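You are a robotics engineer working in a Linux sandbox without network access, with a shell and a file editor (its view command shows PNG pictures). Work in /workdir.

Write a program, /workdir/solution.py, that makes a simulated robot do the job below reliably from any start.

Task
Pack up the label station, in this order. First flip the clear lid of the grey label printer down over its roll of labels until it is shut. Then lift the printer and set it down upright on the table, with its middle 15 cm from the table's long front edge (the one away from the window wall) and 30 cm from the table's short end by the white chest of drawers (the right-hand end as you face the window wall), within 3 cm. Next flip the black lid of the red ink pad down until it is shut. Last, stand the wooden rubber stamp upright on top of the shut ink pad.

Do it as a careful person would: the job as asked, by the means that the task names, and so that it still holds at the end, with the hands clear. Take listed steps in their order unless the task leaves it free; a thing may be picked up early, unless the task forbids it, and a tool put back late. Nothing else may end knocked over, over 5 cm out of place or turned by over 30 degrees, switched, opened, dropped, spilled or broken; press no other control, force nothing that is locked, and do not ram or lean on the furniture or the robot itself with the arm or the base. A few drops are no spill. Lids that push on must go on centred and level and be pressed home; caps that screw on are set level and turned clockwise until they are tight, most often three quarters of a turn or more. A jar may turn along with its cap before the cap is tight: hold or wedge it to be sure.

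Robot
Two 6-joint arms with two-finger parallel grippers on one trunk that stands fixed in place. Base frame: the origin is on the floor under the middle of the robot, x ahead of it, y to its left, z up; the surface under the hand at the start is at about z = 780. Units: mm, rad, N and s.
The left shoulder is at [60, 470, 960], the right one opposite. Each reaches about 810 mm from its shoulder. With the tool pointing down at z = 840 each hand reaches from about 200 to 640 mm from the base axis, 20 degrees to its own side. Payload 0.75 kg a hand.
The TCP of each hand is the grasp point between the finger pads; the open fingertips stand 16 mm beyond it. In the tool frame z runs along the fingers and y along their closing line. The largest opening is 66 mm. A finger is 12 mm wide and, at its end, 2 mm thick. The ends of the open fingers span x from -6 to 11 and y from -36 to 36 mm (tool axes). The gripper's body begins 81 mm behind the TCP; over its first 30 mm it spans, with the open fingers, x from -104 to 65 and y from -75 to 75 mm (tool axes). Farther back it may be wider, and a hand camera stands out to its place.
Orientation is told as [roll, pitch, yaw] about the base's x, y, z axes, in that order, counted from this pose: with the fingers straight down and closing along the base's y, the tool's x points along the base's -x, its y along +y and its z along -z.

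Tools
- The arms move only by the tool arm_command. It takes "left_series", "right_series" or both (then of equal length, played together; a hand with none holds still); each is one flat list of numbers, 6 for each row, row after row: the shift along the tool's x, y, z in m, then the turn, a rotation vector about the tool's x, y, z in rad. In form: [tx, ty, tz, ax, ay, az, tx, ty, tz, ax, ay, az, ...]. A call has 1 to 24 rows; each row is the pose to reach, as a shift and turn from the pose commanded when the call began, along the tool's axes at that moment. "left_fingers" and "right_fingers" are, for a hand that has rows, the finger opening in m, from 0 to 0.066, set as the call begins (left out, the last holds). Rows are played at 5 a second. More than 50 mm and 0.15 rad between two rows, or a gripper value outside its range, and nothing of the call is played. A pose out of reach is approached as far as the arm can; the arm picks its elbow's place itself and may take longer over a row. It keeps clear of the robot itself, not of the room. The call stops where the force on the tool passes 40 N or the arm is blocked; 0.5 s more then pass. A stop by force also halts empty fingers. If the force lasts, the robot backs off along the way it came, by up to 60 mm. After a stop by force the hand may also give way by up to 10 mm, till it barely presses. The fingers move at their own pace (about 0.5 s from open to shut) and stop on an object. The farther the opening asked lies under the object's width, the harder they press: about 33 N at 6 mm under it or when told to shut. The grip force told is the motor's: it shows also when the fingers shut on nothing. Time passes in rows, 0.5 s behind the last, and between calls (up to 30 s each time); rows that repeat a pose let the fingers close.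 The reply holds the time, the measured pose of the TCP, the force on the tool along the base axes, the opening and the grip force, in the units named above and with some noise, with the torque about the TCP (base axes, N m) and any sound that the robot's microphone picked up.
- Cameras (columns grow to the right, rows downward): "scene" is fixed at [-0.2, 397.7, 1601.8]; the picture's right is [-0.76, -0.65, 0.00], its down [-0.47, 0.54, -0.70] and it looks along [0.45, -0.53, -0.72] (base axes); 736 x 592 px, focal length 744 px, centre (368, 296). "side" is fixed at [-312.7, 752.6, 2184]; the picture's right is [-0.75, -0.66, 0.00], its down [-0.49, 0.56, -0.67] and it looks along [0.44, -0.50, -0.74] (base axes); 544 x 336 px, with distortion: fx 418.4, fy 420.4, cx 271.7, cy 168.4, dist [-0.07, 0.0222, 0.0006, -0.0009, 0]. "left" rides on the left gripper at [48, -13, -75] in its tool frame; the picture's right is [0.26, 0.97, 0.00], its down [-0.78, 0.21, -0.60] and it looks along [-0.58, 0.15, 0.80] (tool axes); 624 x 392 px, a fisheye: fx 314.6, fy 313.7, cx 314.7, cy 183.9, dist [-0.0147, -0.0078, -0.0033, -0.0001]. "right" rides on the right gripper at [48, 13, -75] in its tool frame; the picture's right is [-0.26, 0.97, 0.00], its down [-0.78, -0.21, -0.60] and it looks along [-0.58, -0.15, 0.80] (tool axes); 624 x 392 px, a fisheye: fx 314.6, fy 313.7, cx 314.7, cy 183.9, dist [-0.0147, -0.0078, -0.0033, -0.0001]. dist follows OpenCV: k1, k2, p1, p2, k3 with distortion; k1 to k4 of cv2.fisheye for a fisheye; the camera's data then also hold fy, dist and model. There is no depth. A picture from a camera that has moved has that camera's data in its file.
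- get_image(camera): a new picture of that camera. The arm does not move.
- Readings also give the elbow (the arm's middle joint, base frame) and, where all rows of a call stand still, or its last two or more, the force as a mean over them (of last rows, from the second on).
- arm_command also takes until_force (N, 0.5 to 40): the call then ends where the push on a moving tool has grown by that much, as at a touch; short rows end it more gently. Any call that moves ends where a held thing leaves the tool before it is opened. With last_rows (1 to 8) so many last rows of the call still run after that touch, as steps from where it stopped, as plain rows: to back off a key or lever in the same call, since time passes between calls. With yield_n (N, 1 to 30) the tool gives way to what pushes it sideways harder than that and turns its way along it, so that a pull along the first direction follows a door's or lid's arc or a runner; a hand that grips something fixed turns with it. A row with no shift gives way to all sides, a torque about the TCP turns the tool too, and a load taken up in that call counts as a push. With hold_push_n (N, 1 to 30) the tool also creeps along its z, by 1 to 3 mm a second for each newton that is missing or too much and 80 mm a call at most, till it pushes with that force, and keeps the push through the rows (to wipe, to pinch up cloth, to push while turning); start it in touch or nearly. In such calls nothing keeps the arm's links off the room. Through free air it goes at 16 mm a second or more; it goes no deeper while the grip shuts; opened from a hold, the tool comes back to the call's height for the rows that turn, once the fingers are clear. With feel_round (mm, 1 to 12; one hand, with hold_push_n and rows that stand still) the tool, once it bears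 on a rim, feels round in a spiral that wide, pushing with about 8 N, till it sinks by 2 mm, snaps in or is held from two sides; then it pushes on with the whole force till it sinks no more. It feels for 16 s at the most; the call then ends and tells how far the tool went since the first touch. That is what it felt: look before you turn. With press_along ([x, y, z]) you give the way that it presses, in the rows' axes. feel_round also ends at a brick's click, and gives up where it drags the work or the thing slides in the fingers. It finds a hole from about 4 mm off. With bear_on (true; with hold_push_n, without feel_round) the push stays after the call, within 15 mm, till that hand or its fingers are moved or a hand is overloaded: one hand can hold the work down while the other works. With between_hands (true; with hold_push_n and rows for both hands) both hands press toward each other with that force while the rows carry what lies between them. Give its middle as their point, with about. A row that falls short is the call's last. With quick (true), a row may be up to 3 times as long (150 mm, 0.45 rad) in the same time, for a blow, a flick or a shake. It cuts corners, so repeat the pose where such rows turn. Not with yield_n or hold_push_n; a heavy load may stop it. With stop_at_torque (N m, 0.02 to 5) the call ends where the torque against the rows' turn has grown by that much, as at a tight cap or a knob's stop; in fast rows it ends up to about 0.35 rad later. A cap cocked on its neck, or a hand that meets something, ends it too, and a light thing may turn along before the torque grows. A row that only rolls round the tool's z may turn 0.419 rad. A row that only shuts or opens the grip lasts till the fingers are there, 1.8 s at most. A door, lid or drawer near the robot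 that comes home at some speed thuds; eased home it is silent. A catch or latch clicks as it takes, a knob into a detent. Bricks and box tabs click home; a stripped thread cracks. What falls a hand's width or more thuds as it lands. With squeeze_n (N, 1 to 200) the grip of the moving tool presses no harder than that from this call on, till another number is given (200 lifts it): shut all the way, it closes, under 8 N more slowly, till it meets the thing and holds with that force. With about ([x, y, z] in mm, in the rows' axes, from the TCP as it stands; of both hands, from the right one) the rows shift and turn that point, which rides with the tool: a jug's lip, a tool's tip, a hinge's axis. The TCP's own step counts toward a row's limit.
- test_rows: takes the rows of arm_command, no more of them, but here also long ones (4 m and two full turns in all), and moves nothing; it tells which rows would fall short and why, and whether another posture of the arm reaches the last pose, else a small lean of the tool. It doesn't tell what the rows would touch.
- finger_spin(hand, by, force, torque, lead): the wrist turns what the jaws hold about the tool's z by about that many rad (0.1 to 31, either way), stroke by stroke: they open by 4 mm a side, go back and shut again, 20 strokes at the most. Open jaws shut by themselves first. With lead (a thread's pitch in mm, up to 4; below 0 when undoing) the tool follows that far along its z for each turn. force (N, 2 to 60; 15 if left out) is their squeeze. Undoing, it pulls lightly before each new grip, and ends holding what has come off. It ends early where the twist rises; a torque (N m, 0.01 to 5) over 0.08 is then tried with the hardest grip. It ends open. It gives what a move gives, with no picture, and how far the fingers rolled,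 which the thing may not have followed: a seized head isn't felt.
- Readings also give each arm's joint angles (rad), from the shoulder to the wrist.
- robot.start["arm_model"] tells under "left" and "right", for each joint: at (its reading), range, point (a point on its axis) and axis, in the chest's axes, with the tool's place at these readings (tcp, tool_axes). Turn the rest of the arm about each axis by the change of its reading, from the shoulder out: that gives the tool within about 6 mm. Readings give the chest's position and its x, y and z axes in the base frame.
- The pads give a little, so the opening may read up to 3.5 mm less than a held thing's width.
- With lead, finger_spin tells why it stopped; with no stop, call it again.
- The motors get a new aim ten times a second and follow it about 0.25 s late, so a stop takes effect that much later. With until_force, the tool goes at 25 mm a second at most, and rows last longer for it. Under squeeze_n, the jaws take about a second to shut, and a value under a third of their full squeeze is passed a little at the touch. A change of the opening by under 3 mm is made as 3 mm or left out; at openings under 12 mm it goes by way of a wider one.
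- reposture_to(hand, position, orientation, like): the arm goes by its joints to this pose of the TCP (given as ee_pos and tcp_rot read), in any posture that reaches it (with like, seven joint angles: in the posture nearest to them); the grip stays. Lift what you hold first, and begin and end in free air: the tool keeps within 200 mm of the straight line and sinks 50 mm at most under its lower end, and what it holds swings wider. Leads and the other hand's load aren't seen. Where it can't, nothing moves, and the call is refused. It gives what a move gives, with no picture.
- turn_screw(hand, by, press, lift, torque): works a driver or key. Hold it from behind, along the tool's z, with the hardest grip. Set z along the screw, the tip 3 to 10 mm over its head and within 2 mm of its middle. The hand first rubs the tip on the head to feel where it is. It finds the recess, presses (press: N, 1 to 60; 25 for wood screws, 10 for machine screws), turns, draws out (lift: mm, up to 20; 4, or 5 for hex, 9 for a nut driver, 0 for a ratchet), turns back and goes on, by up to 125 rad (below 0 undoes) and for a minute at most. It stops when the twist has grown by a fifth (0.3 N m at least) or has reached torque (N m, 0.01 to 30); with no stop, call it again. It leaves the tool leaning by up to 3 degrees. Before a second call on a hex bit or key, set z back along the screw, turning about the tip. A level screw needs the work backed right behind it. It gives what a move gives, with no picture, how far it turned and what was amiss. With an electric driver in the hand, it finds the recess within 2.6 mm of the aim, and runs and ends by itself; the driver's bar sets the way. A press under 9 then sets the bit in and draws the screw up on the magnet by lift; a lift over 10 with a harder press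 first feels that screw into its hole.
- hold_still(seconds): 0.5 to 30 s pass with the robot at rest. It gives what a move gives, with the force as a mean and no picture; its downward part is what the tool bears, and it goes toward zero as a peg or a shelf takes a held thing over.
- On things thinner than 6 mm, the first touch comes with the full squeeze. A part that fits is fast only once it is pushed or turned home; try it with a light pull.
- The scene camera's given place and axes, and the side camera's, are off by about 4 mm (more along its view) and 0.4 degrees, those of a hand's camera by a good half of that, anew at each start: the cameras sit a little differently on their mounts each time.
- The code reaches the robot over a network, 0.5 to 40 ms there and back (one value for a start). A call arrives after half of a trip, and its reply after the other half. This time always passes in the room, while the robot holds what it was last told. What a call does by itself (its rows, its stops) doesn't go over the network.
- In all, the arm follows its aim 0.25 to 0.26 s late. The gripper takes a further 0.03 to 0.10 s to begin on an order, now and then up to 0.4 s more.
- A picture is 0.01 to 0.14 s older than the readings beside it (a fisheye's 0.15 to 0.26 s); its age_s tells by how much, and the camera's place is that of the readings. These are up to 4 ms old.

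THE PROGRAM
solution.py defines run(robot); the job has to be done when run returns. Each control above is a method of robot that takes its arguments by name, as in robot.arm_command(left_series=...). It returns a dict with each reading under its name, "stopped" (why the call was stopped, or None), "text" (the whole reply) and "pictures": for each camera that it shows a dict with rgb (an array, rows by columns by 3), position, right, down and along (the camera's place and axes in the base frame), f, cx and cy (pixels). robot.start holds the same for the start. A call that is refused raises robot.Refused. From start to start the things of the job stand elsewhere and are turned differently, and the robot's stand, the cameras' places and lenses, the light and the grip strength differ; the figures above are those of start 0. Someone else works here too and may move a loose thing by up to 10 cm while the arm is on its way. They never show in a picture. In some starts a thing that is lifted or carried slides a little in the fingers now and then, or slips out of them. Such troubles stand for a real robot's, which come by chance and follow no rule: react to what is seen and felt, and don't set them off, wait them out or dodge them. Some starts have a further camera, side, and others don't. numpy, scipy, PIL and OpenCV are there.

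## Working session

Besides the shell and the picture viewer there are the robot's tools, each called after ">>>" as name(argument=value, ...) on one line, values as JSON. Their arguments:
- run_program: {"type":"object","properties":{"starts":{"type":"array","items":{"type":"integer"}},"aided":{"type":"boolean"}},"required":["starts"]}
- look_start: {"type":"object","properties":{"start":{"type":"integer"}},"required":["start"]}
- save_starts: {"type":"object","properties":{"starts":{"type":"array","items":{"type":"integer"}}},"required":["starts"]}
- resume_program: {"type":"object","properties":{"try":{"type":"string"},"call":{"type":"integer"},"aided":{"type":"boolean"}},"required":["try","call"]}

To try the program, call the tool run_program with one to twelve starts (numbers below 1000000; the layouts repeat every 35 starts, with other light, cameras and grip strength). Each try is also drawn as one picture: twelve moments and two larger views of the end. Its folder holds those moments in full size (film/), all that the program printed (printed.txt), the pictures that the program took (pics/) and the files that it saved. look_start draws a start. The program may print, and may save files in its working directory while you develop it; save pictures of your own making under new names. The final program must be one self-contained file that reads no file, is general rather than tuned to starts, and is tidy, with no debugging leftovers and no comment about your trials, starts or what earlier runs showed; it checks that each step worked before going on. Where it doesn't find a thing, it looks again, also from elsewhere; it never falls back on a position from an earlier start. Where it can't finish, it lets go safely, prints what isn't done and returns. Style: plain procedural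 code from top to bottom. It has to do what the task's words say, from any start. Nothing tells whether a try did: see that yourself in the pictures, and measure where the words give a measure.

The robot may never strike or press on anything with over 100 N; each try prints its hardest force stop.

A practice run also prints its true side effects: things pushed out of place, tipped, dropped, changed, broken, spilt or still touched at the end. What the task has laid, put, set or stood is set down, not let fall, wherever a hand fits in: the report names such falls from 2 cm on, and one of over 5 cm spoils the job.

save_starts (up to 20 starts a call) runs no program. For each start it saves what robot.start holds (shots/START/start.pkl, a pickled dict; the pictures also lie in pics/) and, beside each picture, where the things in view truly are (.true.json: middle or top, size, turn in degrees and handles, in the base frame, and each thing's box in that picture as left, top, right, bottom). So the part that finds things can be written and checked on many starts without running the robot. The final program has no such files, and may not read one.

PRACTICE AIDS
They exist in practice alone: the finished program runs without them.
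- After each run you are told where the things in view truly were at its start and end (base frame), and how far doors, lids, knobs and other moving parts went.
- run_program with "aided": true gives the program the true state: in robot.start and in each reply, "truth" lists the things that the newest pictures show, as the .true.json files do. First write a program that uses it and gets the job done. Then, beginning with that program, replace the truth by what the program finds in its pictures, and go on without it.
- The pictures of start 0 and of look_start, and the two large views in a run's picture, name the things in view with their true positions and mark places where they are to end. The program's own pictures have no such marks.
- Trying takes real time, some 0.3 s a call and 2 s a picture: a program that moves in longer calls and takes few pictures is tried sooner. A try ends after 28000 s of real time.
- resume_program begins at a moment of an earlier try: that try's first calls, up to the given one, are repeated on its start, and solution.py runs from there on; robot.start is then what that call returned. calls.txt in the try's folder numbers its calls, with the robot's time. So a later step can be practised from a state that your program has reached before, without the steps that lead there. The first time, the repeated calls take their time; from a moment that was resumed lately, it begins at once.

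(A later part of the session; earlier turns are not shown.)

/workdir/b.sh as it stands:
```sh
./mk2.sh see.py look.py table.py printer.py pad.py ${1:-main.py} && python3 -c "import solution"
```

```bash
cd /workdir && cat see.py look.py table.py
```

```text
# ---------------------------------------------------------------- seeing

PATCH = 160


def box(x, y, z):
    return np.array([[a, b, c] for a in x for b in y for c in z], float)


def rings(middle, *radii_and_heights):
    return np.array([[middle[0] + r * np.cos(a), middle[1] + r * np.sin(a), z]
                     for r, z in radii_and_heights for a in np.arange(16) * np.pi / 8])


def pad_model(lid_angle):
    lid = (box((-54, 54), (-35.5, 37), (9.5, 15.5)) - PAD_HINGE) @ turn([-np.radians(lid_angle), 0, 0]).T + PAD_HINGE
    parts = [('black', box((-54, 54), (-34, 34), (1, 8))), ('red', box((-50, 50), (-31, 31), (11,))), ('black', lid)]
    if lid_angle == 0:
        return dict(name='ink pad', lid=0, parts=parts[::2], mark=('black', (0, 0, 15), 30), reach=105, lean=None,
                    around=[('not black', box((-72, 72), (-52, 52), (0, 15)))])
    return dict(name='ink pad', lid=lid_angle, parts=parts, mark=('red', (0, 0, 11), 20), reach=125, lean=1.5, around=[])


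# A model lists convex coloured parts in the thing's own frame, whose origin is on the table;
# its mark is the colour, place and size of the spot by which it is first picked out;
# lean is how many degrees its lean may be misjudged, or None if its outline does not show it.
PAD_HINGE = np.array([0.0, 37.0, 8.0])
PRINTER = dict(name='label printer', mark=('green', (-48, -40, 80), 8), reach=85, lean=1.5, around=[], parts=[
    ('navy', box((-25.5, -10), (-24, 23.5), (76,))),
    ('green', rings((-48, -40), (10.5, 76), (10.5, 80.5))),
    ('red', box((-58.5, -36.5), (33.5, 46.5), (76, 83.5))),
    ('green', box((-20, -0.5), (-56, -35.5), (76, 86))),
    ('green', box((-22, -17), (-56, -35.5), (76, 100)))])
STAMP = dict(name='rubber stamp', mark=('orange', (0, 0, 35), 12), reach=75, lean=2.5,
             around=[('not orange', rings((0, 0), (42, 0), (42, 18), (24, 80)))], parts=[
    ('orange', box((-31, 31), (-14, 14), (4, 15))),
    ('orange', rings((0, 0), (8, 15), (6.5, 37.5))),
    ('orange', rings((0, 0), (6.5, 37.5), (14, 55), (15.5, 62), (13.5, 70), (6, 76), (1, 78)))])
PADS = {angle: pad_model(angle) for angle in (0, 45, 70, 100, 178)}
OPEN_PAD, SHUT_PAD = PADS[100], PADS[0]
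ANY_PAD = dict(OPEN_PAD, otherwise=SHUT_PAD)
PAD_HEIGHT = 15.0
STAMP_ON_PAD = dict(STAMP, name='stamp on the ink pad', mark=('orange', (0, 0, 35 + PAD_HEIGHT), 12),
                    around=[('black', rings((0, 0), (34, PAD_HEIGHT)))],
                    parts=[(colour, corners + PAD_HEIGHT * UP) for colour, corners in STAMP['parts']])


def pixels(picture, points):
    """Where points of the base frame show in a picture."""
    d = (points - picture['position']) @ np.array([picture['right'], picture['down'], picture['along']]).T
    flat = d[..., :2] / np.maximum(d[..., 2:], 1e-3)
    r = np.linalg.norm(flat, axis=-1, keepdims=True) + 1e-9
    k = picture.get('dist')
    if picture.get('model') == 'fisheye':
        a = np.arctan(r)
        flat = flat * a / r * np.polyval(np.r_[k[::-1], 1], a * a)
    elif k is not None:
        flat = flat * np.polyval([k[4], k[1], k[0], 1], np.minimum(r * r, 2))
    return flat * [picture['f'], picture.get('fy', picture['f'])] + [picture['cx'], picture['cy']]


def sample(layer, where):
    where = np.clip(where, -10, 2000).astype(np.float32)
    return cv2.remap(layer, where[..., 0], where[..., 1], cv2.INTER_LINEAR)


def plane(xs, ys, z):
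    return np.stack(np.broadcast_arrays(xs[:, None], ys[None, :], z), axis=-1)


def unhidden(picture, camera):
    """Ones where the picture is not covered by the robot's own arms or fingers."""
    mask = np.ones(picture['rgb'].shape[:2], np.float32)
    if camera in HANDS:
        mask[:] = np.hypot(*(np.indices(mask.shape) - np.array([picture['cy'], picture['cx']])[:, None, None])) < 315
        for outline in FINGER_OUTLINES:
            outline = np.array(outline)
            cv2.fillPoly(mask, [outline if camera == 'right' else outline * [-1, 1] + [629, 0]], 0)
    return mask


FINGER_OUTLINES = ([(218, 130), (236, 165), (206, 392), (0, 392), (0, 235), (90, 215)],
                   [(402, 84), (500, 98), (624, 132), (624, 392), (505, 392), (404, 125)])


def ramp(value, middle, width):
    return np.clip((value - middle) / width, -1, 1)


def read_colours(picture, camera):
    """Adds maps from -1 to 1 of how much each pixel has each colour, judged against the wood near it."""
    R, G, B = np.log(cv2.GaussianBlur(picture['rgb'].astype(np.float32), (0, 0), 0.7) + 6).transpose(2, 0, 1)
    tone = np.stack([R - G, R - B, (R + G + B) / 3], axis=-1)
    free = unhidden(picture, camera)
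    table = pixels(picture, plane(np.arange(300, 620, 4.), np.arange(-520, 520, 4.), TABLE_Z))
    spots = sample(tone, table)[sample(free, table) > 0.99]
    spots = spots[(np.abs(spots[:, 0] - 0.05) < 0.2) & (np.abs(spots[:, 1] - 0.25) < 0.4) & (spots[:, 2] > 3.5)]
    if len(spots) < 50:
        return None
    usual = near = np.median(spots[spots[:, 1] >= np.percentile(spots[:, 1], 30)], axis=0)
    wide = lambda layer: cv2.blur(cv2.blur(layer, (61, 61)), (61, 61))
    for _ in range(2):
        redder, warmer, lighter = (tone - near).transpose(2, 0, 1)
        black = np.clip(-warmer / 0.28, -0.5, 1) - lighter / 0.8 - 1.1
        wood = (free * (black < -0.2) * (np.abs(redder) < 0.11) * (np.abs(warmer + 0.05) < 0.23)).astype(np.float32)
        near = (wide(tone * wood[..., None]) + 0.02 * usual) / (wide(wood)[..., None] + 0.02)
    redder, warmer, lighter = (tone - near).transpose(2, 0, 1)
    black = np.clip(-warmer / 0.28, -0.5, 1) - lighter / 0.8 - 1.1
    red = ramp(redder, 0.5, 0.15)
    colours = {
        'red': red,
        'green': ramp(G - np.maximum(R, B), 0.15, 0.1),
        'orange': np.minimum.reduce([ramp(redder + warmer, 0.27, 0.12), ramp(warmer - redder, 0, 0.06), -red]),
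        'black': np.minimum.reduce([ramp(black, 0, 0.3), ramp(warmer - redder, -0.48, 0.08), -red]),
        'navy': np.minimum.reduce([ramp(black, 0.4, 0.4), -ramp(redder, 0.1, 0.1), -ramp(G - B, 0.15, 0.1)]),
        'wood': 2 * wood - 1}
    colours['not black'] = -colours['black']
    colours['not orange'] = -colours['orange']
    return dict(picture, camera=camera, free=free, tone=tone,
                colours={c: (m * free).astype(np.float32) for c, m in colours.items()})


def close_up(picture, middle, reach):
    """The colour maps around a point, resampled as a plain pinhole camera would show them."""
    along = middle - picture['position']
    right = unit(np.cross(picture['down'], along))
    axes = np.array([right, unit(np.cross(along, right)), unit(along)])
    f = PATCH / 2 * np.linalg.norm(along) / reach
    grid = (np.arange(PATCH) - PATCH / 2) / f
    where = pixels(picture, picture['position'] + plane(grid, grid, 1.0).swapaxes(0, 1) @ axes)
    layers = np.stack([np.zeros((PATCH, PATCH))] + [sample(m, where) for m in picture['colours'].values()], axis=-1)
    return dict(position=picture['position'], axes=axes, f=f, layers=layers.astype(np.float32).ravel(), where=where,
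                labels={c: k for k, c in enumerate(picture['colours'], 1)}, first=np.arange(PATCH ** 2) * layers.shape[-1])


def draw(patch, parts, frame):
    labels = np.zeros((PATCH, PATCH), np.uint8)
    to_camera, origin = patch['axes'] @ frame[1], patch['axes'] @ (frame[0] - patch['position'])
    for colour, corners in parts:
        d = corners @ to_camera.T + origin
        flat = (d[:, :2] / np.maximum(d[:, 2:], 10) * patch['f'] + PATCH / 2) * 16
        cv2.fillConvexPoly(labels, cv2.convexHull(flat.astype(np.int32)), patch['labels'][colour], shift=4)
    return labels.ravel()


def match(patch, parts, frame):
    return float(patch['layers'][patch['first'] + draw(patch, parts, frame)].sum())


def climb(score, start, steps, rounds=14, seed=0):
    """Search around start for the highest score, with a cloud of trials that shrinks onto the best."""
    rng = np.random.default_rng(seed)
    mean, spread = np.array(start, float), np.diag(np.array(steps, float) ** 2)
    for _ in range(rounds):
        trials = rng.multivariate_normal(mean, spread, 8 * len(mean) + 6)
        best = trials[np.argsort([-score(t) for t in trials])[:len(mean) + 2]]
        spread = 0.55 * spread + 0.45 * (best - mean).T @ (best - mean) / len(best) * 0.8
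        mean = best.mean(axis=0)
    return mean, score(mean)


def frame_of(place):
    return np.array([place[0], place[1], TABLE_Z]), yaw_turn(place[2])


def middle_of(model):
    return np.mean([corners.mean(axis=0) for _, corners in model['parts']], axis=0)


def candidates(picture, model, near):
    """The points of the work area that look most like the model's mark."""
    colour, point, size = model['mark']
    spots = plane(np.arange(170, 680, 3.0), np.arange(-480, 560, 3.0), TABLE_Z + point[2])
    seen = np.maximum(sample(picture['colours'][colour], pixels(picture, spots)), 0)
    spot = cv2.GaussianBlur(seen, (0, 0), size / 3) - cv2.GaussianBlur(seen, (0, 0), size * 0.6)
    peaks = (spot == cv2.dilate(spot, np.ones((7, 7)))) & (spot > 0.02)
    if near is not None:
        peaks &= np.linalg.norm((spots - near[0] - near[1] @ point)[..., :2], axis=-1) < 140
    return spots[peaks][np.argsort(-spot[peaks])[:5]]


def quality(patch, model, frame):
    """Mean agreement of a model's colours with the picture; hidden parts count as none."""
    parts = model['around'] + model['parts']
    labels = draw(patch, parts, frame)
    values = patch['layers'][patch['first'] + labels]
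    shares = [(values[labels == k].sum(), (labels == k).sum()) for k in {patch['labels'][c] for c, _ in parts}]
    weights = np.sqrt([n for _, n in shares])
    return float(sum(v / max(n, 1) * w for (v, n), w in zip(shares, weights)) / max(weights.sum(), 1))


def find(picture, model, near=None):
    """The best place (x, y, yaw) for a model on the table, and how well it fits there."""
    parts, mark = model['parts'], np.array(model['mark'][1], float)
    trials = []
    for spot in candidates(picture, model, near):
        patch = close_up(picture, spot, model['reach'] + 50)
        size = 0.8 * model['mark'][2]
        for yaw in range(-180, 180, 15):
            around = [np.r_[(spot - yaw_turn(yaw) @ (mark + [0, shift, 0]))[:2], yaw] for shift in (-size, 0, size)]
            trials.append(max(((quality(patch, model, frame_of(p)), p, patch) for p in around), key=lambda t: t[0]))
    found = []
    for _, place, patch in sorted(trials, key=lambda t: -t[0])[:5]:
        place, _ = climb(lambda p: match(patch, parts, frame_of(p)), place, (6, 6, 6), 9)
        found.append((quality(patch, model, frame_of(place)), place))
    fit, place = max(found, key=lambda t: t[0], default=(-1, None))
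    return place, fit


def fit_lid(picture, place):
    """The model of the pad whose lid angle fits best, and its place."""
    patch = close_up(picture, frame_of(place)[0], 150)
    fits = [(pad, *climb(lambda p: match(patch, pad['parts'], frame_of(p)), place + [0, 0, flip], (8, 8, 5), 9))
            for pad in PADS.values() for flip in ((0, 180) if pad['lid'] else (0,))]
    likely = [fit[:2] for fit in sorted(fits, key=lambda fit: -fit[2])[:3]]
    return max(likely, key=lambda fit: match(patch, fit[0]['parts'], refine(picture, *fit)[0]))


def refine(picture, model, place):
    """The model's frame as this camera sees it. A hand's camera is not quite where it is read,
    so for it the frame may also lean and stand off the table."""
    parts = model['parts']
    middle = middle_of(model)
    origin, axes = frame_of(place)
    centre = origin + axes @ middle
    ray = (centre - picture['position']) / (centre - picture['position'])[2]
    patch = close_up(picture, centre, model['reach'])
    free = 6 if picture['camera'] in HANDS and model['lean'] else 3

    def frame(v):
        v = np.r_[v, 0, 0, 0]
        R = turn(np.radians([v[4], v[5], 0])) @ yaw_turn(place[2] + v[2])
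        return centre + [v[0], v[1], 0] + v[3] * ray - R @ middle, R
    doubt = np.array([np.inf, np.inf, np.inf, 12, 3.5, 3.5])[:free]
    v, _ = climb(lambda v: match(patch, parts, frame(v)) - 5 * np.sum((v / doubt) ** 2),
                 np.zeros(free), (2, 2, 2, 6, 2.5, 2.5)[:free], 4 * free)
    return frame(v), quality(patch, model, frame(v))


def locate(picture, model, near):
    """The frame of a thing in a picture and the model that fits it; None for the frame if it isn't clearly there."""
    by_hand = picture['camera'] in HANDS
    place, fit = find(picture, model, near)
    if fit > 0.15:
        form, place = fit_lid(picture, place) if by_hand and 'lid' in model else (model, place)
        frame, fit = refine(picture, form, place)
        dev_sight(picture['camera'], picture, form, frame, fit)  # DEV
        if fit > (0.4 if by_hand else 0.25) and frame[1][2, 2] > np.cos(np.radians(13)):
            return frame, form
    else: dprint('  sight', picture['camera'], dev_name(model), 'none %.2f' % fit); dev_log('none', picture)  # DEV
    return locate(picture, model['otherwise'], near) if 'otherwise' in model else (None, model)


# ---------------------------------------------------------------- finding the things

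PARKED = {'left': (np.array([330.0, 480.0, 1040.0]), aim(0, 82)),
          'right': (np.array([330.0, -440.0, 1040.0]), aim(0, 82))}
TOUR = {'left': ((330, 380), (480, 330), (330, 200), (480, 150), (400, 20)),
        'right': ((420, -140), (400, -10), (420, -290))}
FINGER_EDGES = np.array([[(12.6, 43, -20), (8.8, 33, 0), (-1.5, 33, 0), (-3.8, 33, -26)],
                         [(-6.6, -33, -26), (-1.3, -33, 0), (8.6, -33, 0), (13.7, -38, -20)]])


def park(hand):
    travel(hand, *PARKED[hand], fingers=66)


def learn_mount(hand, picture):
    """Where the open fingers show in a hand's picture tells how its camera is shifted on its mount."""
    edges = FINGER_EDGES if hand == 'right' else FINGER_EDGES[:, ::-1] * [1, -1, 1]
    tip, tool = measured(hand)
    points = tip + np.linspace(edges[:, :-1], edges[:, 1:], 12).reshape(12, -1, 3) @ tool.T
    along = np.diff(pixels(picture, points), axis=0)[1:]
    outside = along[..., ::-1] * [-1, 1] / np.linalg.norm(along, axis=-1, keepdims=True)
    light = np.log(cv2.GaussianBlur(picture['rgb'].astype(np.float32).mean(axis=2), (0, 0), 1.0) + 6)

    def contrast(shift, width):
        where = pixels(picture, points[1:-1] - tool @ shift)
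        step = sample(light, where + width * outside) - sample(light, where - width * outside)
        return np.clip(step, -0.3, 0.5).mean() - 0.0002 * shift @ shift
    shift, _ = climb(lambda s: contrast(s, 3), np.zeros(3), (2.5, 2, 2.5), 10)
    shift, fit = climb(lambda s: contrast(s, 1.2), shift, (0.6, 0.6, 0.6), 8)
    dprint('  mount', hand, fmt(shift, 4, 1), '%.2f' % fit)  # DEV
    if fit > STATE[hand]['mount fit']:
        STATE[hand].update({'mount': shift, 'mount fit': fit})


def take_picture(camera):
    picture = dict(note(STATE['robot'].get_image(camera=camera))['pictures'][camera])
    if camera in HANDS:
        (read_tip, read_tool), (tip, tool) = forward(camera, read_joints(camera))[:2], measured(camera)
        R = tool @ read_tool.T
        picture.update({k: R @ picture[k] for k in ('right', 'down', 'along')},
                       position=tip + R @ (picture['position'] - read_tip))
        if opening(camera) > 65:
            learn_mount(camera, picture)
        picture['position'] = picture['position'] + tool @ STATE[camera]['mount']
    return read_colours(picture, camera)


def joint_effect(hand, point):
    """How a point that rides with the hand shifts and turns for each rad of each joint."""
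    tip, _, J, _ = forward(hand, joints(hand))
    return np.vstack([1000 * J[:3] + np.cross(J[3:].T, point - tip).T, J[3:]])


def learn_zeros(hand, picture, model, frame, yaw):
    """Things stand flat on the table, so any lean or height that a hand's camera sees in them is an error in
    the zeros of its joints. Corrects the zeros and the frames seen earlier; returns this frame as it then is."""
    arm, middle = STATE[hand], middle_of(model)
    centre = at(frame, *middle)
    H = joint_effect(hand, centre)[[3, 4, 5, 2]]
    error = np.r_[turn_between(frame[1], yaw_turn(heading(frame) if yaw is None else yaw)),
                  TABLE_Z + middle[2] - centre[2]]
    noise = np.r_[np.radians([model['lean'], model['lean'], 90 if yaw is None else 1.5]), 3.5]
    doubt = arm['doubt'] + np.diag(0.1 * ZERO_DOUBT) ** 2
    gain = doubt @ H.T @ np.linalg.inv(H @ doubt @ H.T + np.diag(noise ** 2))
    change = gain @ error
    centre, camera = (p + joint_effect(hand, p)[:3] @ change for p in (centre, picture['position']))
    arm.update(zero=arm['zero'] + change, q=arm['q'] + change, doubt=doubt - gain @ H @ doubt)
    for (origin, axes), effect in arm['seen']:
        origin += effect[:3] @ change * LEVEL
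        axes[:] = turn(effect[5] @ change * UP) @ axes
    centre = camera + (centre - camera) * (TABLE_Z + middle[2] - camera[2]) / (centre - camera)[2]
    axes = yaw_turn(azimuth(turn(H[:3] @ change) @ frame[1][:, 0]))
    return centre - axes @ middle, axes


def sight(camera, model, near=None, yaw=None):
    """The frame of a thing in a new picture, or None if it isn't clearly there.
    yaw is its heading as a fixed camera saw it, if that is how it was found."""
    picture = take_picture(camera)
    frame, model = locate(picture, model, near) if picture else (None, model)
    if frame is None or camera not in HANDS:
        return frame
    STATE['last seen'] = model
    unmoved = yaw is not None and apart(frame[0], near[0]) < 45 and abs((heading(frame) - yaw + 180) % 360 - 180) < 12
    if model['lean']:
        frame = learn_zeros(camera, picture, model, frame, yaw if unmoved else None)
    STATE[camera]['seen'].append((frame, joint_effect(camera, frame[0])))
    dprint('    ->', fmt(frame[0][:2]), '%.0f' % heading(frame))  # DEV
    return frame


def view_of(hand, point, back, height):
    """A pose a little short of a point, as seen from the shoulder, from which the hand's camera shows it."""
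    az = outward(hand, point)
    tip = at_height(point - back * yaw_turn(az)[:, 0], height)
    return tip, aim(az, steepest(hand, tip, az, 84))


def guesses(hand, model, last):
    """Places to try for a thing, each with its heading if a fixed camera saw it: where it last was, what the
    fixed cameras show, also with the arms out of their way, and what the hand sees on a tour over the table."""
    yield last, None
    for arms_aside in (False, True):
        if arms_aside:
            park('left')
            park('right')
        for camera in STATE['fixed cameras']:
            frame = sight(camera, model)
            yield frame, frame and heading(frame)
    for x, y in TOUR[hand]:
        travel(hand, *view_of(hand, np.array([x, y, TABLE_Z]), 110, 240), fingers=66)
        yield sight(hand, model), None


def look_at(hand, model, viewpoint, last=None):
    """Bring a hand's camera to a thing until it is seen where it is expected."""
    for frame, yaw in guesses(hand, model, last):
        for _ in range(4):
            if frame is None:
                break
            travel(hand, *viewpoint(frame), fingers=66)
            expected, frame, yaw = frame, sight(hand, model, frame, yaw), None
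            if frame and apart(frame[0], expected[0]) < 12:
                return frame
    raise Unfinished(f'the {model["name"]} is not found')


# ---------------------------------------------------------------- the table's corner

FROM_FRONT_EDGE = 150.0
FROM_RIGHT_END = 300.0
PRINTER_MIDDLE = 5.0  # along its x: between the middles with and without the label tray
TABLE_TURNS = [yaw_turn(yaw) for yaw in np.arange(-6, 6.1, 0.5)]


def edge_profile(picture, start, out, along):
    """For each mm from a spot on the table in a direction: how clearly a straight edge runs across there."""
    grid = plane(np.arange(-5, 345, 1.0), np.arange(-110, 130, 2.0), 0)
    where = pixels(picture, start + grid @ np.array([out, along, UP]))
    tone = cv2.blur(sample(picture['tone'], where) * [4, 2, 1], (13, 9))
    seen = cv2.erode(np.floor(sample(picture['free'], where)), np.ones((21, 13)))[5:-5]
    step = np.linalg.norm(tone[10:] - tone[:-10], axis=-1)
    step = step / np.maximum(cv2.dilate(step, np.ones((21, 1))), 0.3)
    return (step * seen).sum(axis=1) / np.maximum(seen.sum(axis=1), 30)


def first_edge(picture, spot, axis):
    """The profiles, one for each trial turn of the table, up to the first clear edge against an axis."""
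    profiles = np.array([edge_profile(picture, spot, -R[:, axis], R[:, 1 - axis]) for R in TABLE_TURNS])
    clear = profiles.max(axis=0) > 0.7
    return profiles[:, :clear.argmax() + 18] if clear.any() else None


def fit_corner(picture, spot):
    """The frame of the table's front right corner, from the first edges outward of a spot on the table."""
    front = first_edge(picture, spot, 0)
    if front is None:
        return None
    inner = spot + [160 - front.shape[1], 0, 0]
    end = first_edge(picture, inner, 1)
    if end is None:
        return None
    best = np.argmax(front.max(axis=1) * end.max(axis=1))
    R = TABLE_TURNS[best]
    DEVI[:] = front[best].max(), end[best].max()  # DEV
    return R @ [spot @ R[:, 0] - front[best].argmax(), inner @ R[:, 1] - end[best].argmax(), TABLE_Z], R


def find_printer_goal():
    """Where the printer's frame belongs, once two looks at the table's corner agree on it."""
    goals = []
    for x, y, az in ((430, -350, -100), (405, -385, -104), (455, -330, -108), (385, -345, -96), (440, -410, -100)):
        travel('right', np.array([x, y, TABLE_Z + 240]), aim(az, 88), fingers=66)
        picture = take_picture('right')
        dev_log('corner' + '2' * bool(goals), picture)  # DEV
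        corner = picture and fit_corner(picture, np.array([x + 10, y - 30, TABLE_Z]))
        if corner:
            goal = at(corner, FROM_FRONT_EDGE - PRINTER_MIDDLE, FROM_RIGHT_END, 0)
            dprint('  goal', fmt(goal), '%.1f' % heading(corner))  # DEV
            for earlier in goals:
                if apart(earlier, goal) < 12:
                    return (earlier + goal) / 2
            goals.append(goal)
    raise Unfinished('the edges of the table are not found')
DEVI = []  # DEV
```

```bash
cd /workdir && cat printer.py; cat dbg.py; cat mk2.sh; cat oo.sh; cat chk.py; cat m_rel.py
```

```text
# ---------------------------------------------------------------- the printer
# Its frame has x running from the label tray to the hinge of the lid.

LID_HINGE = np.array([110.0, 0.0, 63.0])
PRINTER_WEIGHT = 8.5
TAB_PITCH = 79
LIFT = 42.0
MOST_ROLL = 21


def printer_view(frame, x, y, z, az=0):
    tip, az = at(frame, x, y, z), heading(frame) + az
    return tip, aim(az, steepest('right', tip, az, 84, 55, 548))


def sweep_pose(frame, x, y, z):
    """The fingers reach in from the printer's right, at an offset from the hinge."""
    tip, az = at(frame, *(LID_HINGE + [x, y, z])), heading(frame) + 68
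    return tip, aim(az, steepest('right', tip, az, 42, 15, 535))


def flip_printer_lid(frame):
    """Sweep the lid forward from behind and press on it; tells if the latch was heard to take."""
    on_lid = lambda z: (at(frame, *(LID_HINGE + [-88, -35, z])), frame[1] @ aim(55, 52))
    arc = [sweep_pose(frame, 40 * np.sin(a) - 84 * np.cos(a), -42, 40 * np.cos(a) + 84 * np.sin(a) + 5)
           for a in np.radians([100, 85, 70, 55, 40, 25, 10])]
    behind = [sweep_pose(frame, *p) for p in ((-20, -140, 115), (92, -115, 72), (92, -42, 72))]
    STATE['heard'] = ''
    if move('right', behind, fingers=0) or move('right', arc + [on_lid(52)], step=15):
        return False
    for z, push in ((42, 0), (38, 0), (36, 3), (36, 6), (36, 9), (36, 12), (36, 15)):
        if move('right', [on_lid(z)], step=6, push=push) or 'click' in STATE['heard']:
            break
    r1('click%d' % push, 'right', frame)  # DEV
    move('right', [on_lid(70)])
    return 'click' in STATE['heard']


def look_and_flip(frame):
    """Find the printer and flip its lid; returns its frame and whether the latch was heard."""
    STATE['clear height'] = 220
    frame = look_at('right', PRINTER, lambda f: printer_view(f, -60, 0, 175), frame)
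    frame = look_at('right', PRINTER, lambda f: printer_view(f, -65, -55, 165, 55), frame)
    latched = flip_printer_lid(frame)
    if latched:
        STATE['clear height'] = 150
    return frame, latched


def shut_printer_lid():
    frame = None
    for _ in range(3):
        frame, latched = look_and_flip(frame)
        if latched:
            return frame
    raise Unfinished("the printer's lid does not latch")


def tab_pose(frame, x, z):
    return at(frame, x, 1, z), frame[1] @ aim(0, TAB_PITCH)


def holds_tab():
    return 45 < opening('right') < 52


def pinch_tab(frame):
    """The printer is wider than the gripper opens; only the tab of its latched lid fits between the fingers.
    They narrow on the way down to keep off the latch beside it."""
    settle('right', tab_pose(frame, -2, 106), 10, fingers=58)
    if move('right', [tab_pose(frame, -2, 91)], 4, hold=1):
        return False
    r1('down', 'right', frame)  # DEV
    set_fingers('right', 52)
    move('right', [tab_pose(frame, -1.5, 85)], 2, hold=1)
    set_fingers('right', 0)
    r1('shut', 'right', frame)  # DEV
    return holds_tab()


def holding_pose(frame, shift, roll):
    """The hand's pose when the pinched printer is shifted and tipped about its left bottom edge."""
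    edge, R = at(frame, 0, 65, 0), turn(-np.radians(roll) * frame[1][:, 0])
    tip, tool = tab_pose(frame, -1.5, 85)
    return edge + shift + R @ (tip - edge), R @ tool


def held_at(frame):
    """The shift and the roll of the pinched printer."""
    tip, tool = planned('right')
    roll = -np.degrees(np.arcsin(tool[2, 1]))
    return tip - holding_pose(frame, 0 * UP, roll)[0], roll


def least_roll(frame, shift, shoulder_angle):
    """How far the printer must tip to be shifted without the shoulder rising above an angle."""
    low, high = 0, 45
    for _ in range(12):
        roll = (low + high) / 2
        if inverse('right', *holding_pose(frame, shift, roll), STATE['right']['q'])[1] < shoulder_angle:
            low = roll
        else:
            high = roll
    return low


def carry_printer(frame, goal):
    """Lift the pinched printer, take it toward the goal and set it down.
    Far out the shoulder can hold this load but not raise it. There it stays put while the elbow lifts and
    the wrist swings the printer inward, maybe only a part of the way; it lands on an edge and is eased flat.
    Returns where the printer should then be, and whether it was held all the way."""
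    far = apart(frame[0], shoulder('right')) > 465
    shoulder_angle = STATE['right']['q'][1] if far else -np.inf
    roll = lambda shift: least_roll(frame, shift, shoulder_angle)

    def shift_to(shift, step, push=-PRINTER_WEIGHT):
        here = held_at(frame)[0]
        stages = np.linspace(here, shift, 2 + int(np.linalg.norm(shift - here) / 8))[1:]
        return move('right', [holding_pose(frame, s, roll(s)) for s in stages], step, push)

    way = next(w for w in np.linspace(goal - frame[0], 0 * UP, 21) if roll(w) < MOST_ROLL)
    dprint('hop r %.0f way %s of %s roll %.0f' % (apart(frame[0], shoulder('right')), fmt(way), fmt(goal - frame[0]), roll(way)))  # DEV
    STATE['right']['way'][1] = 0
    stopped = shift_to(4 * UP, 1.5) or shift_to(LIFT * UP, 4) or shift_to(way + (LIFT - roll(way)) * UP, 8)
    r1('leg', 'right', frame, True)  # DEV
    if stopped:
        way = held_at(frame)[0] * LEVEL
    if holds_tab():
        shift_to(way + 6 * UP, 4)
    if holds_tab():
        shift_to(way - 2 * UP, 1.5, 0)
    if holds_tab():
        rolls = np.r_[np.arange(held_at(frame)[1], 0, -1.5), 0]
        move('right', [holding_pose(frame, way - 2 * UP, r) for r in rolls], 4)
    r1('leg', 'right', frame, True)  # DEV
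    return (frame[0] + way, frame[1]), holds_tab() and not stopped


def printer_hangs(frame):
    picture = take_picture('right')
    place, fit = find(picture, PRINTER, frame) if picture else (None, 0)
    if fit > 0.15: dprint('  hang %.2f %.0f' % (fit, refine(picture, PRINTER, place)[0][0][2] - TABLE_Z))  # DEV
    return fit > 0.15 and refine(picture, PRINTER, place)[0][0][2] > TABLE_Z + 13


def let_go_of_tab(frame):
    """Open the fingers and draw them up, leaning away from the latch, against which one of them can jam."""
    set_fingers('right', 58)
    tip, tool = planned('right')
    for lean in (10, 14, 18):
        leaning = tool @ turn([np.radians(lean), 0, 0])
        move('right', [(tip, tool), (tip + 2 * UP, tool @ turn([np.radians(lean / 2), 0, 0])), (tip + 4 * UP, leaning)], 4)
        move('right', [(at_height(tip, 125), leaning)], 8, hold=2)
        if not printer_hangs(frame):
            return


def move_printer(frame):
    goal = find_printer_goal()
    set_down = False
    for attempt in range(10):
        frame = look_at('right', PRINTER, lambda f: tab_pose(f, -22, 125), frame)
        if set_down and apart(frame[0], goal) < 10 + attempt // 2:
            dprint('placed', fmt(frame[0] - goal))  # DEV
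            return
        pinched = pinch_tab(frame)
        if pinched:
            frame, set_down = carry_printer(frame, goal)
        let_go_of_tab(frame)
        if not pinched:
            frame, _ = look_and_flip(frame)
    raise Unfinished('the printer does not get to its place')
import pickle, builtins
import numpy as np
np.set_printoptions(precision=1,suppress=True,linewidth=200)
def dprint(*a,**k):
    with open('out.txt','a') as f: builtins.print(*a,file=f,**k)
def fmt(v,w=4,p=0): return ' '.join('%*.*f'%(w,p,x) for x in v)
def dev_reply(r):
    for t in r.get('truth',[]): STATE.setdefault('T',{})[t['name']]=t
    if 'time' not in r or r is STATE['robot'].start: return
    extra=[l for l in r.get('text','').split('\n') if not l.startswith(('left_','right_','time','chest','left joints','right joints','truth','stops so far'))]
    if extra: dprint('  >>',[l[:110] for l in extra])
def snap(c='scene'):
    return note(STATE['robot'].get_image(camera=c))
def truth(n): return STATE['T'][n]
def lag(hand):
    q = read_joints(hand)
    return q - inverse(hand, *STATE[hand]['command'], q)
def pose_text():
    T={t['name']:t for t in snap().get('truth',[])}
    t=truth('label printer'); c=np.array(t['centre'])
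    y=[T[n]['axis'] for n in ('printer lid','printer power switch') if n in T]
    x=-np.array(T['printer lid latch']['axis']) if 'printer lid latch' in T else None
    o=' P %s yaw %d tilt %d'%(fmt(c),t['yaw']+90,t['tilt'])
    if y and x is not None:
        y=np.array(y[0]); R=np.c_[x,y,np.cross(x,y)]
        o+=' FL,FR,RL,RR '+fmt([(c+R@[a,b,-40])[2]-780 for a,b in((-81,65),(-81,-65),(109,65),(109,-65))],3)
    return o
LOG=[]
def dev_log(tag,picture):
    LOG.append(dict(tag=tag,hand=picture['camera'],pic={k:v for k,v in picture.items() if k not in('colours','tone','free')},truth=dict(STATE.get('T',{})),width={h:opening(h) for h in HANDS},zero={h:STATE[h]['zero'].copy() for h in HANDS},q={h:read_joints(h) for h in HANDS}))
def dev_save():
    pickle.dump(LOG,open('log.pkl','wb'))
def dev_name(model):
    return {'green':'label printer','orange':'rubber stamp'}.get(model['mark'][0],'ink pad')
def dev_sight(camera,picture,model,frame,fit):
    n=dev_name(model); t=STATE.get('T',{}).get(n)
    dev_log(n+' '+model['mark'][0],picture)
    o='  t%3.0f %-5s %-7s q%.2f at %s yaw %4.0f lean %.1f'%(STATE['reading']['time'],camera,n.split()[1],fit,fmt(frame[0]),azimuth(frame[1][:,0]),np.degrees(np.arccos(min(1,frame[1][2,2]))))
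    if 'lid' in model: o+=' lid %d'%model['lid']
    if 'lid' in model and 'ink pad lid' in STATE.get('T',{}): o+='/%d'%STATE['T']['ink pad lid']['now']
    if t: o+=' | true %s yaw %d tilt %d'%(fmt(t['centre'][:2]),t['yaw']+90*(n=='label printer'),t['tilt'])
    if camera in HANDS: o+=' zero '+fmt(np.degrees(STATE[camera]['zero']),4,1)
    dprint(o)
def r1(tag,h='right',frame=None,pic=False):
    tip=measured(h)[0]
    if frame is not None: tip=frame[1].T@(tip-frame[0])
    r=STATE['reading']
    dprint('%-6s t%3.0f tip %s d%3.0f e%s F%s lag%s w%.1f g%.0f'%(tag,r['time'],fmt(tip),stretch(h,*measured(h)),fmt(-shortfall(h),3),fmt(r[h+'_ft_force'],3),fmt(1000*lag(h)[:3],3),r[h+'_grip_width'],r[h+'_gripper_force']),pose_text() if pic and 'T' in STATE else '')
def latch(tag):
    v=None
    for c in ('right','scene'):
        T={t['name']:t for t in snap(c).get('truth',[])}
        if 'printer lid latch' in T: v=T['printer lid latch']['now']; break
    t=truth('label printer'); tip=measured('right')[0]
    dprint('LATCH %-8s %s  P %s yaw %d tilt %d tip %s e %s w%.1f'%(tag,v,fmt(t['centre']),t['yaw']+90,t['tilt'],fmt(tip),fmt(-shortfall('right'),4,1),opening('right')))
#!/bin/bash
python3 - "$@" <<'P'
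import pickle,sys
m=pickle.load(open('/workdir/shots/0/start.pkl','rb'))['arm_model']
s='MODEL=%r\n'%pickle.dumps(m)+open('/workdir/dbg.py').read()+open('/workdir/arm.py').read()
for f in sys.argv[1:]: s+=open(f).read()
open('/workdir/solution.py','w').write(s)
P
#!/bin/bash
# oo.sh [run] [grep pattern]
n=$(ls -d runs/* | tail -1 | sed 's/runs.//; s/_.*//'); [ -n "$1" ] && [ "$1" != - ] && n=$(printf %03d $1)
for d in runs/${n}_*; do echo $d; grep -v "ik short" $d/out.txt | grep -E "${2:-.}" | cut -c1-${3:-170}; done
import glob,re,sys,numpy as np
from lay import truth
for d in sorted(sum([glob.glob('runs/%s_*'%a) for a in sys.argv[1:]],[])):
    s=int(d.split('start')[1]); T=truth(s%35); o=[]; first={}
    L=open(d+'/out.txt').read().split('\n')
    for l in L:
        m=re.match(r'  t\s*(\d+) (\w+)\s+(\w+)\s+q(\S+) at\s+(\S+)\s+(\S+)',l)
        if m:
            n={'printer':'label printer','pad':'ink pad','stamp':'rubber stamp'}[m[3]]
            first.setdefault(n,[]).append((m[2],float(m[4]),np.array([float(m[5]),float(m[6])])))
        if 'stopped' in l or 'reach' in l: o.append(l[6:70])
        if 'none' in l: o.append(' '.join(l.split()[1:]))
    for n,v in first.items():
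        if n in T:
            e=[np.linalg.norm(p-T[n]['centre'][:2]) for c,q,p in v]
            o.append('%s %s'%(n.split()[1],' '.join('%s%.0f/%d'%(c[0],x,100*q) for (c,q,p),x in zip(v,e))))
    print(s,'hops',sum(l.startswith('hop') for l in L),'|',' | '.join(o))
def restore():
    a=STATE['right']; a['zero']=np.radians([-0.3,-0.2,-0.2,3.6,1.0,1.7]); restart_plan('right')
    a['command']=forward('right',read_joints('right')-np.array([0,-25,-5,0,0,0])/1000)[:2]
    tip,tool=measured('right'); a['q']=inverse('right',tip+[3,2,-3],tool,a['q']); a['way']=np.array([0,1,1,0,0,0.])
    for w1 in (-1,1):
      for w2 in (-1,1):
        dprint(w1,w2,fmt(command_for('right',a['q'],np.array([0,w1,w2,0,0,0.]))[0]-a['command'][0]))
def run(robot):
    robot.start['pictures']={'scene':0}
    begin(robot); restore()
    tip, tool = planned('right')
    STATE['right']['command']=command_for('right',STATE['right']['q'],STATE['right']['way'])
    set_fingers('right', 58); latch('open')
    T=tool@turn([np.radians(10),0,0])
    move('right', [(tip+4*UP, T)], 1); latch('roll')
    move('right', [(at_height(tip, 118), T)], 8)
    latch('end'); dprint(pose_text())
```

```bash
cd /workdir && ./b.sh && wc -l solution.py
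```

```text
1132 solution.py
```

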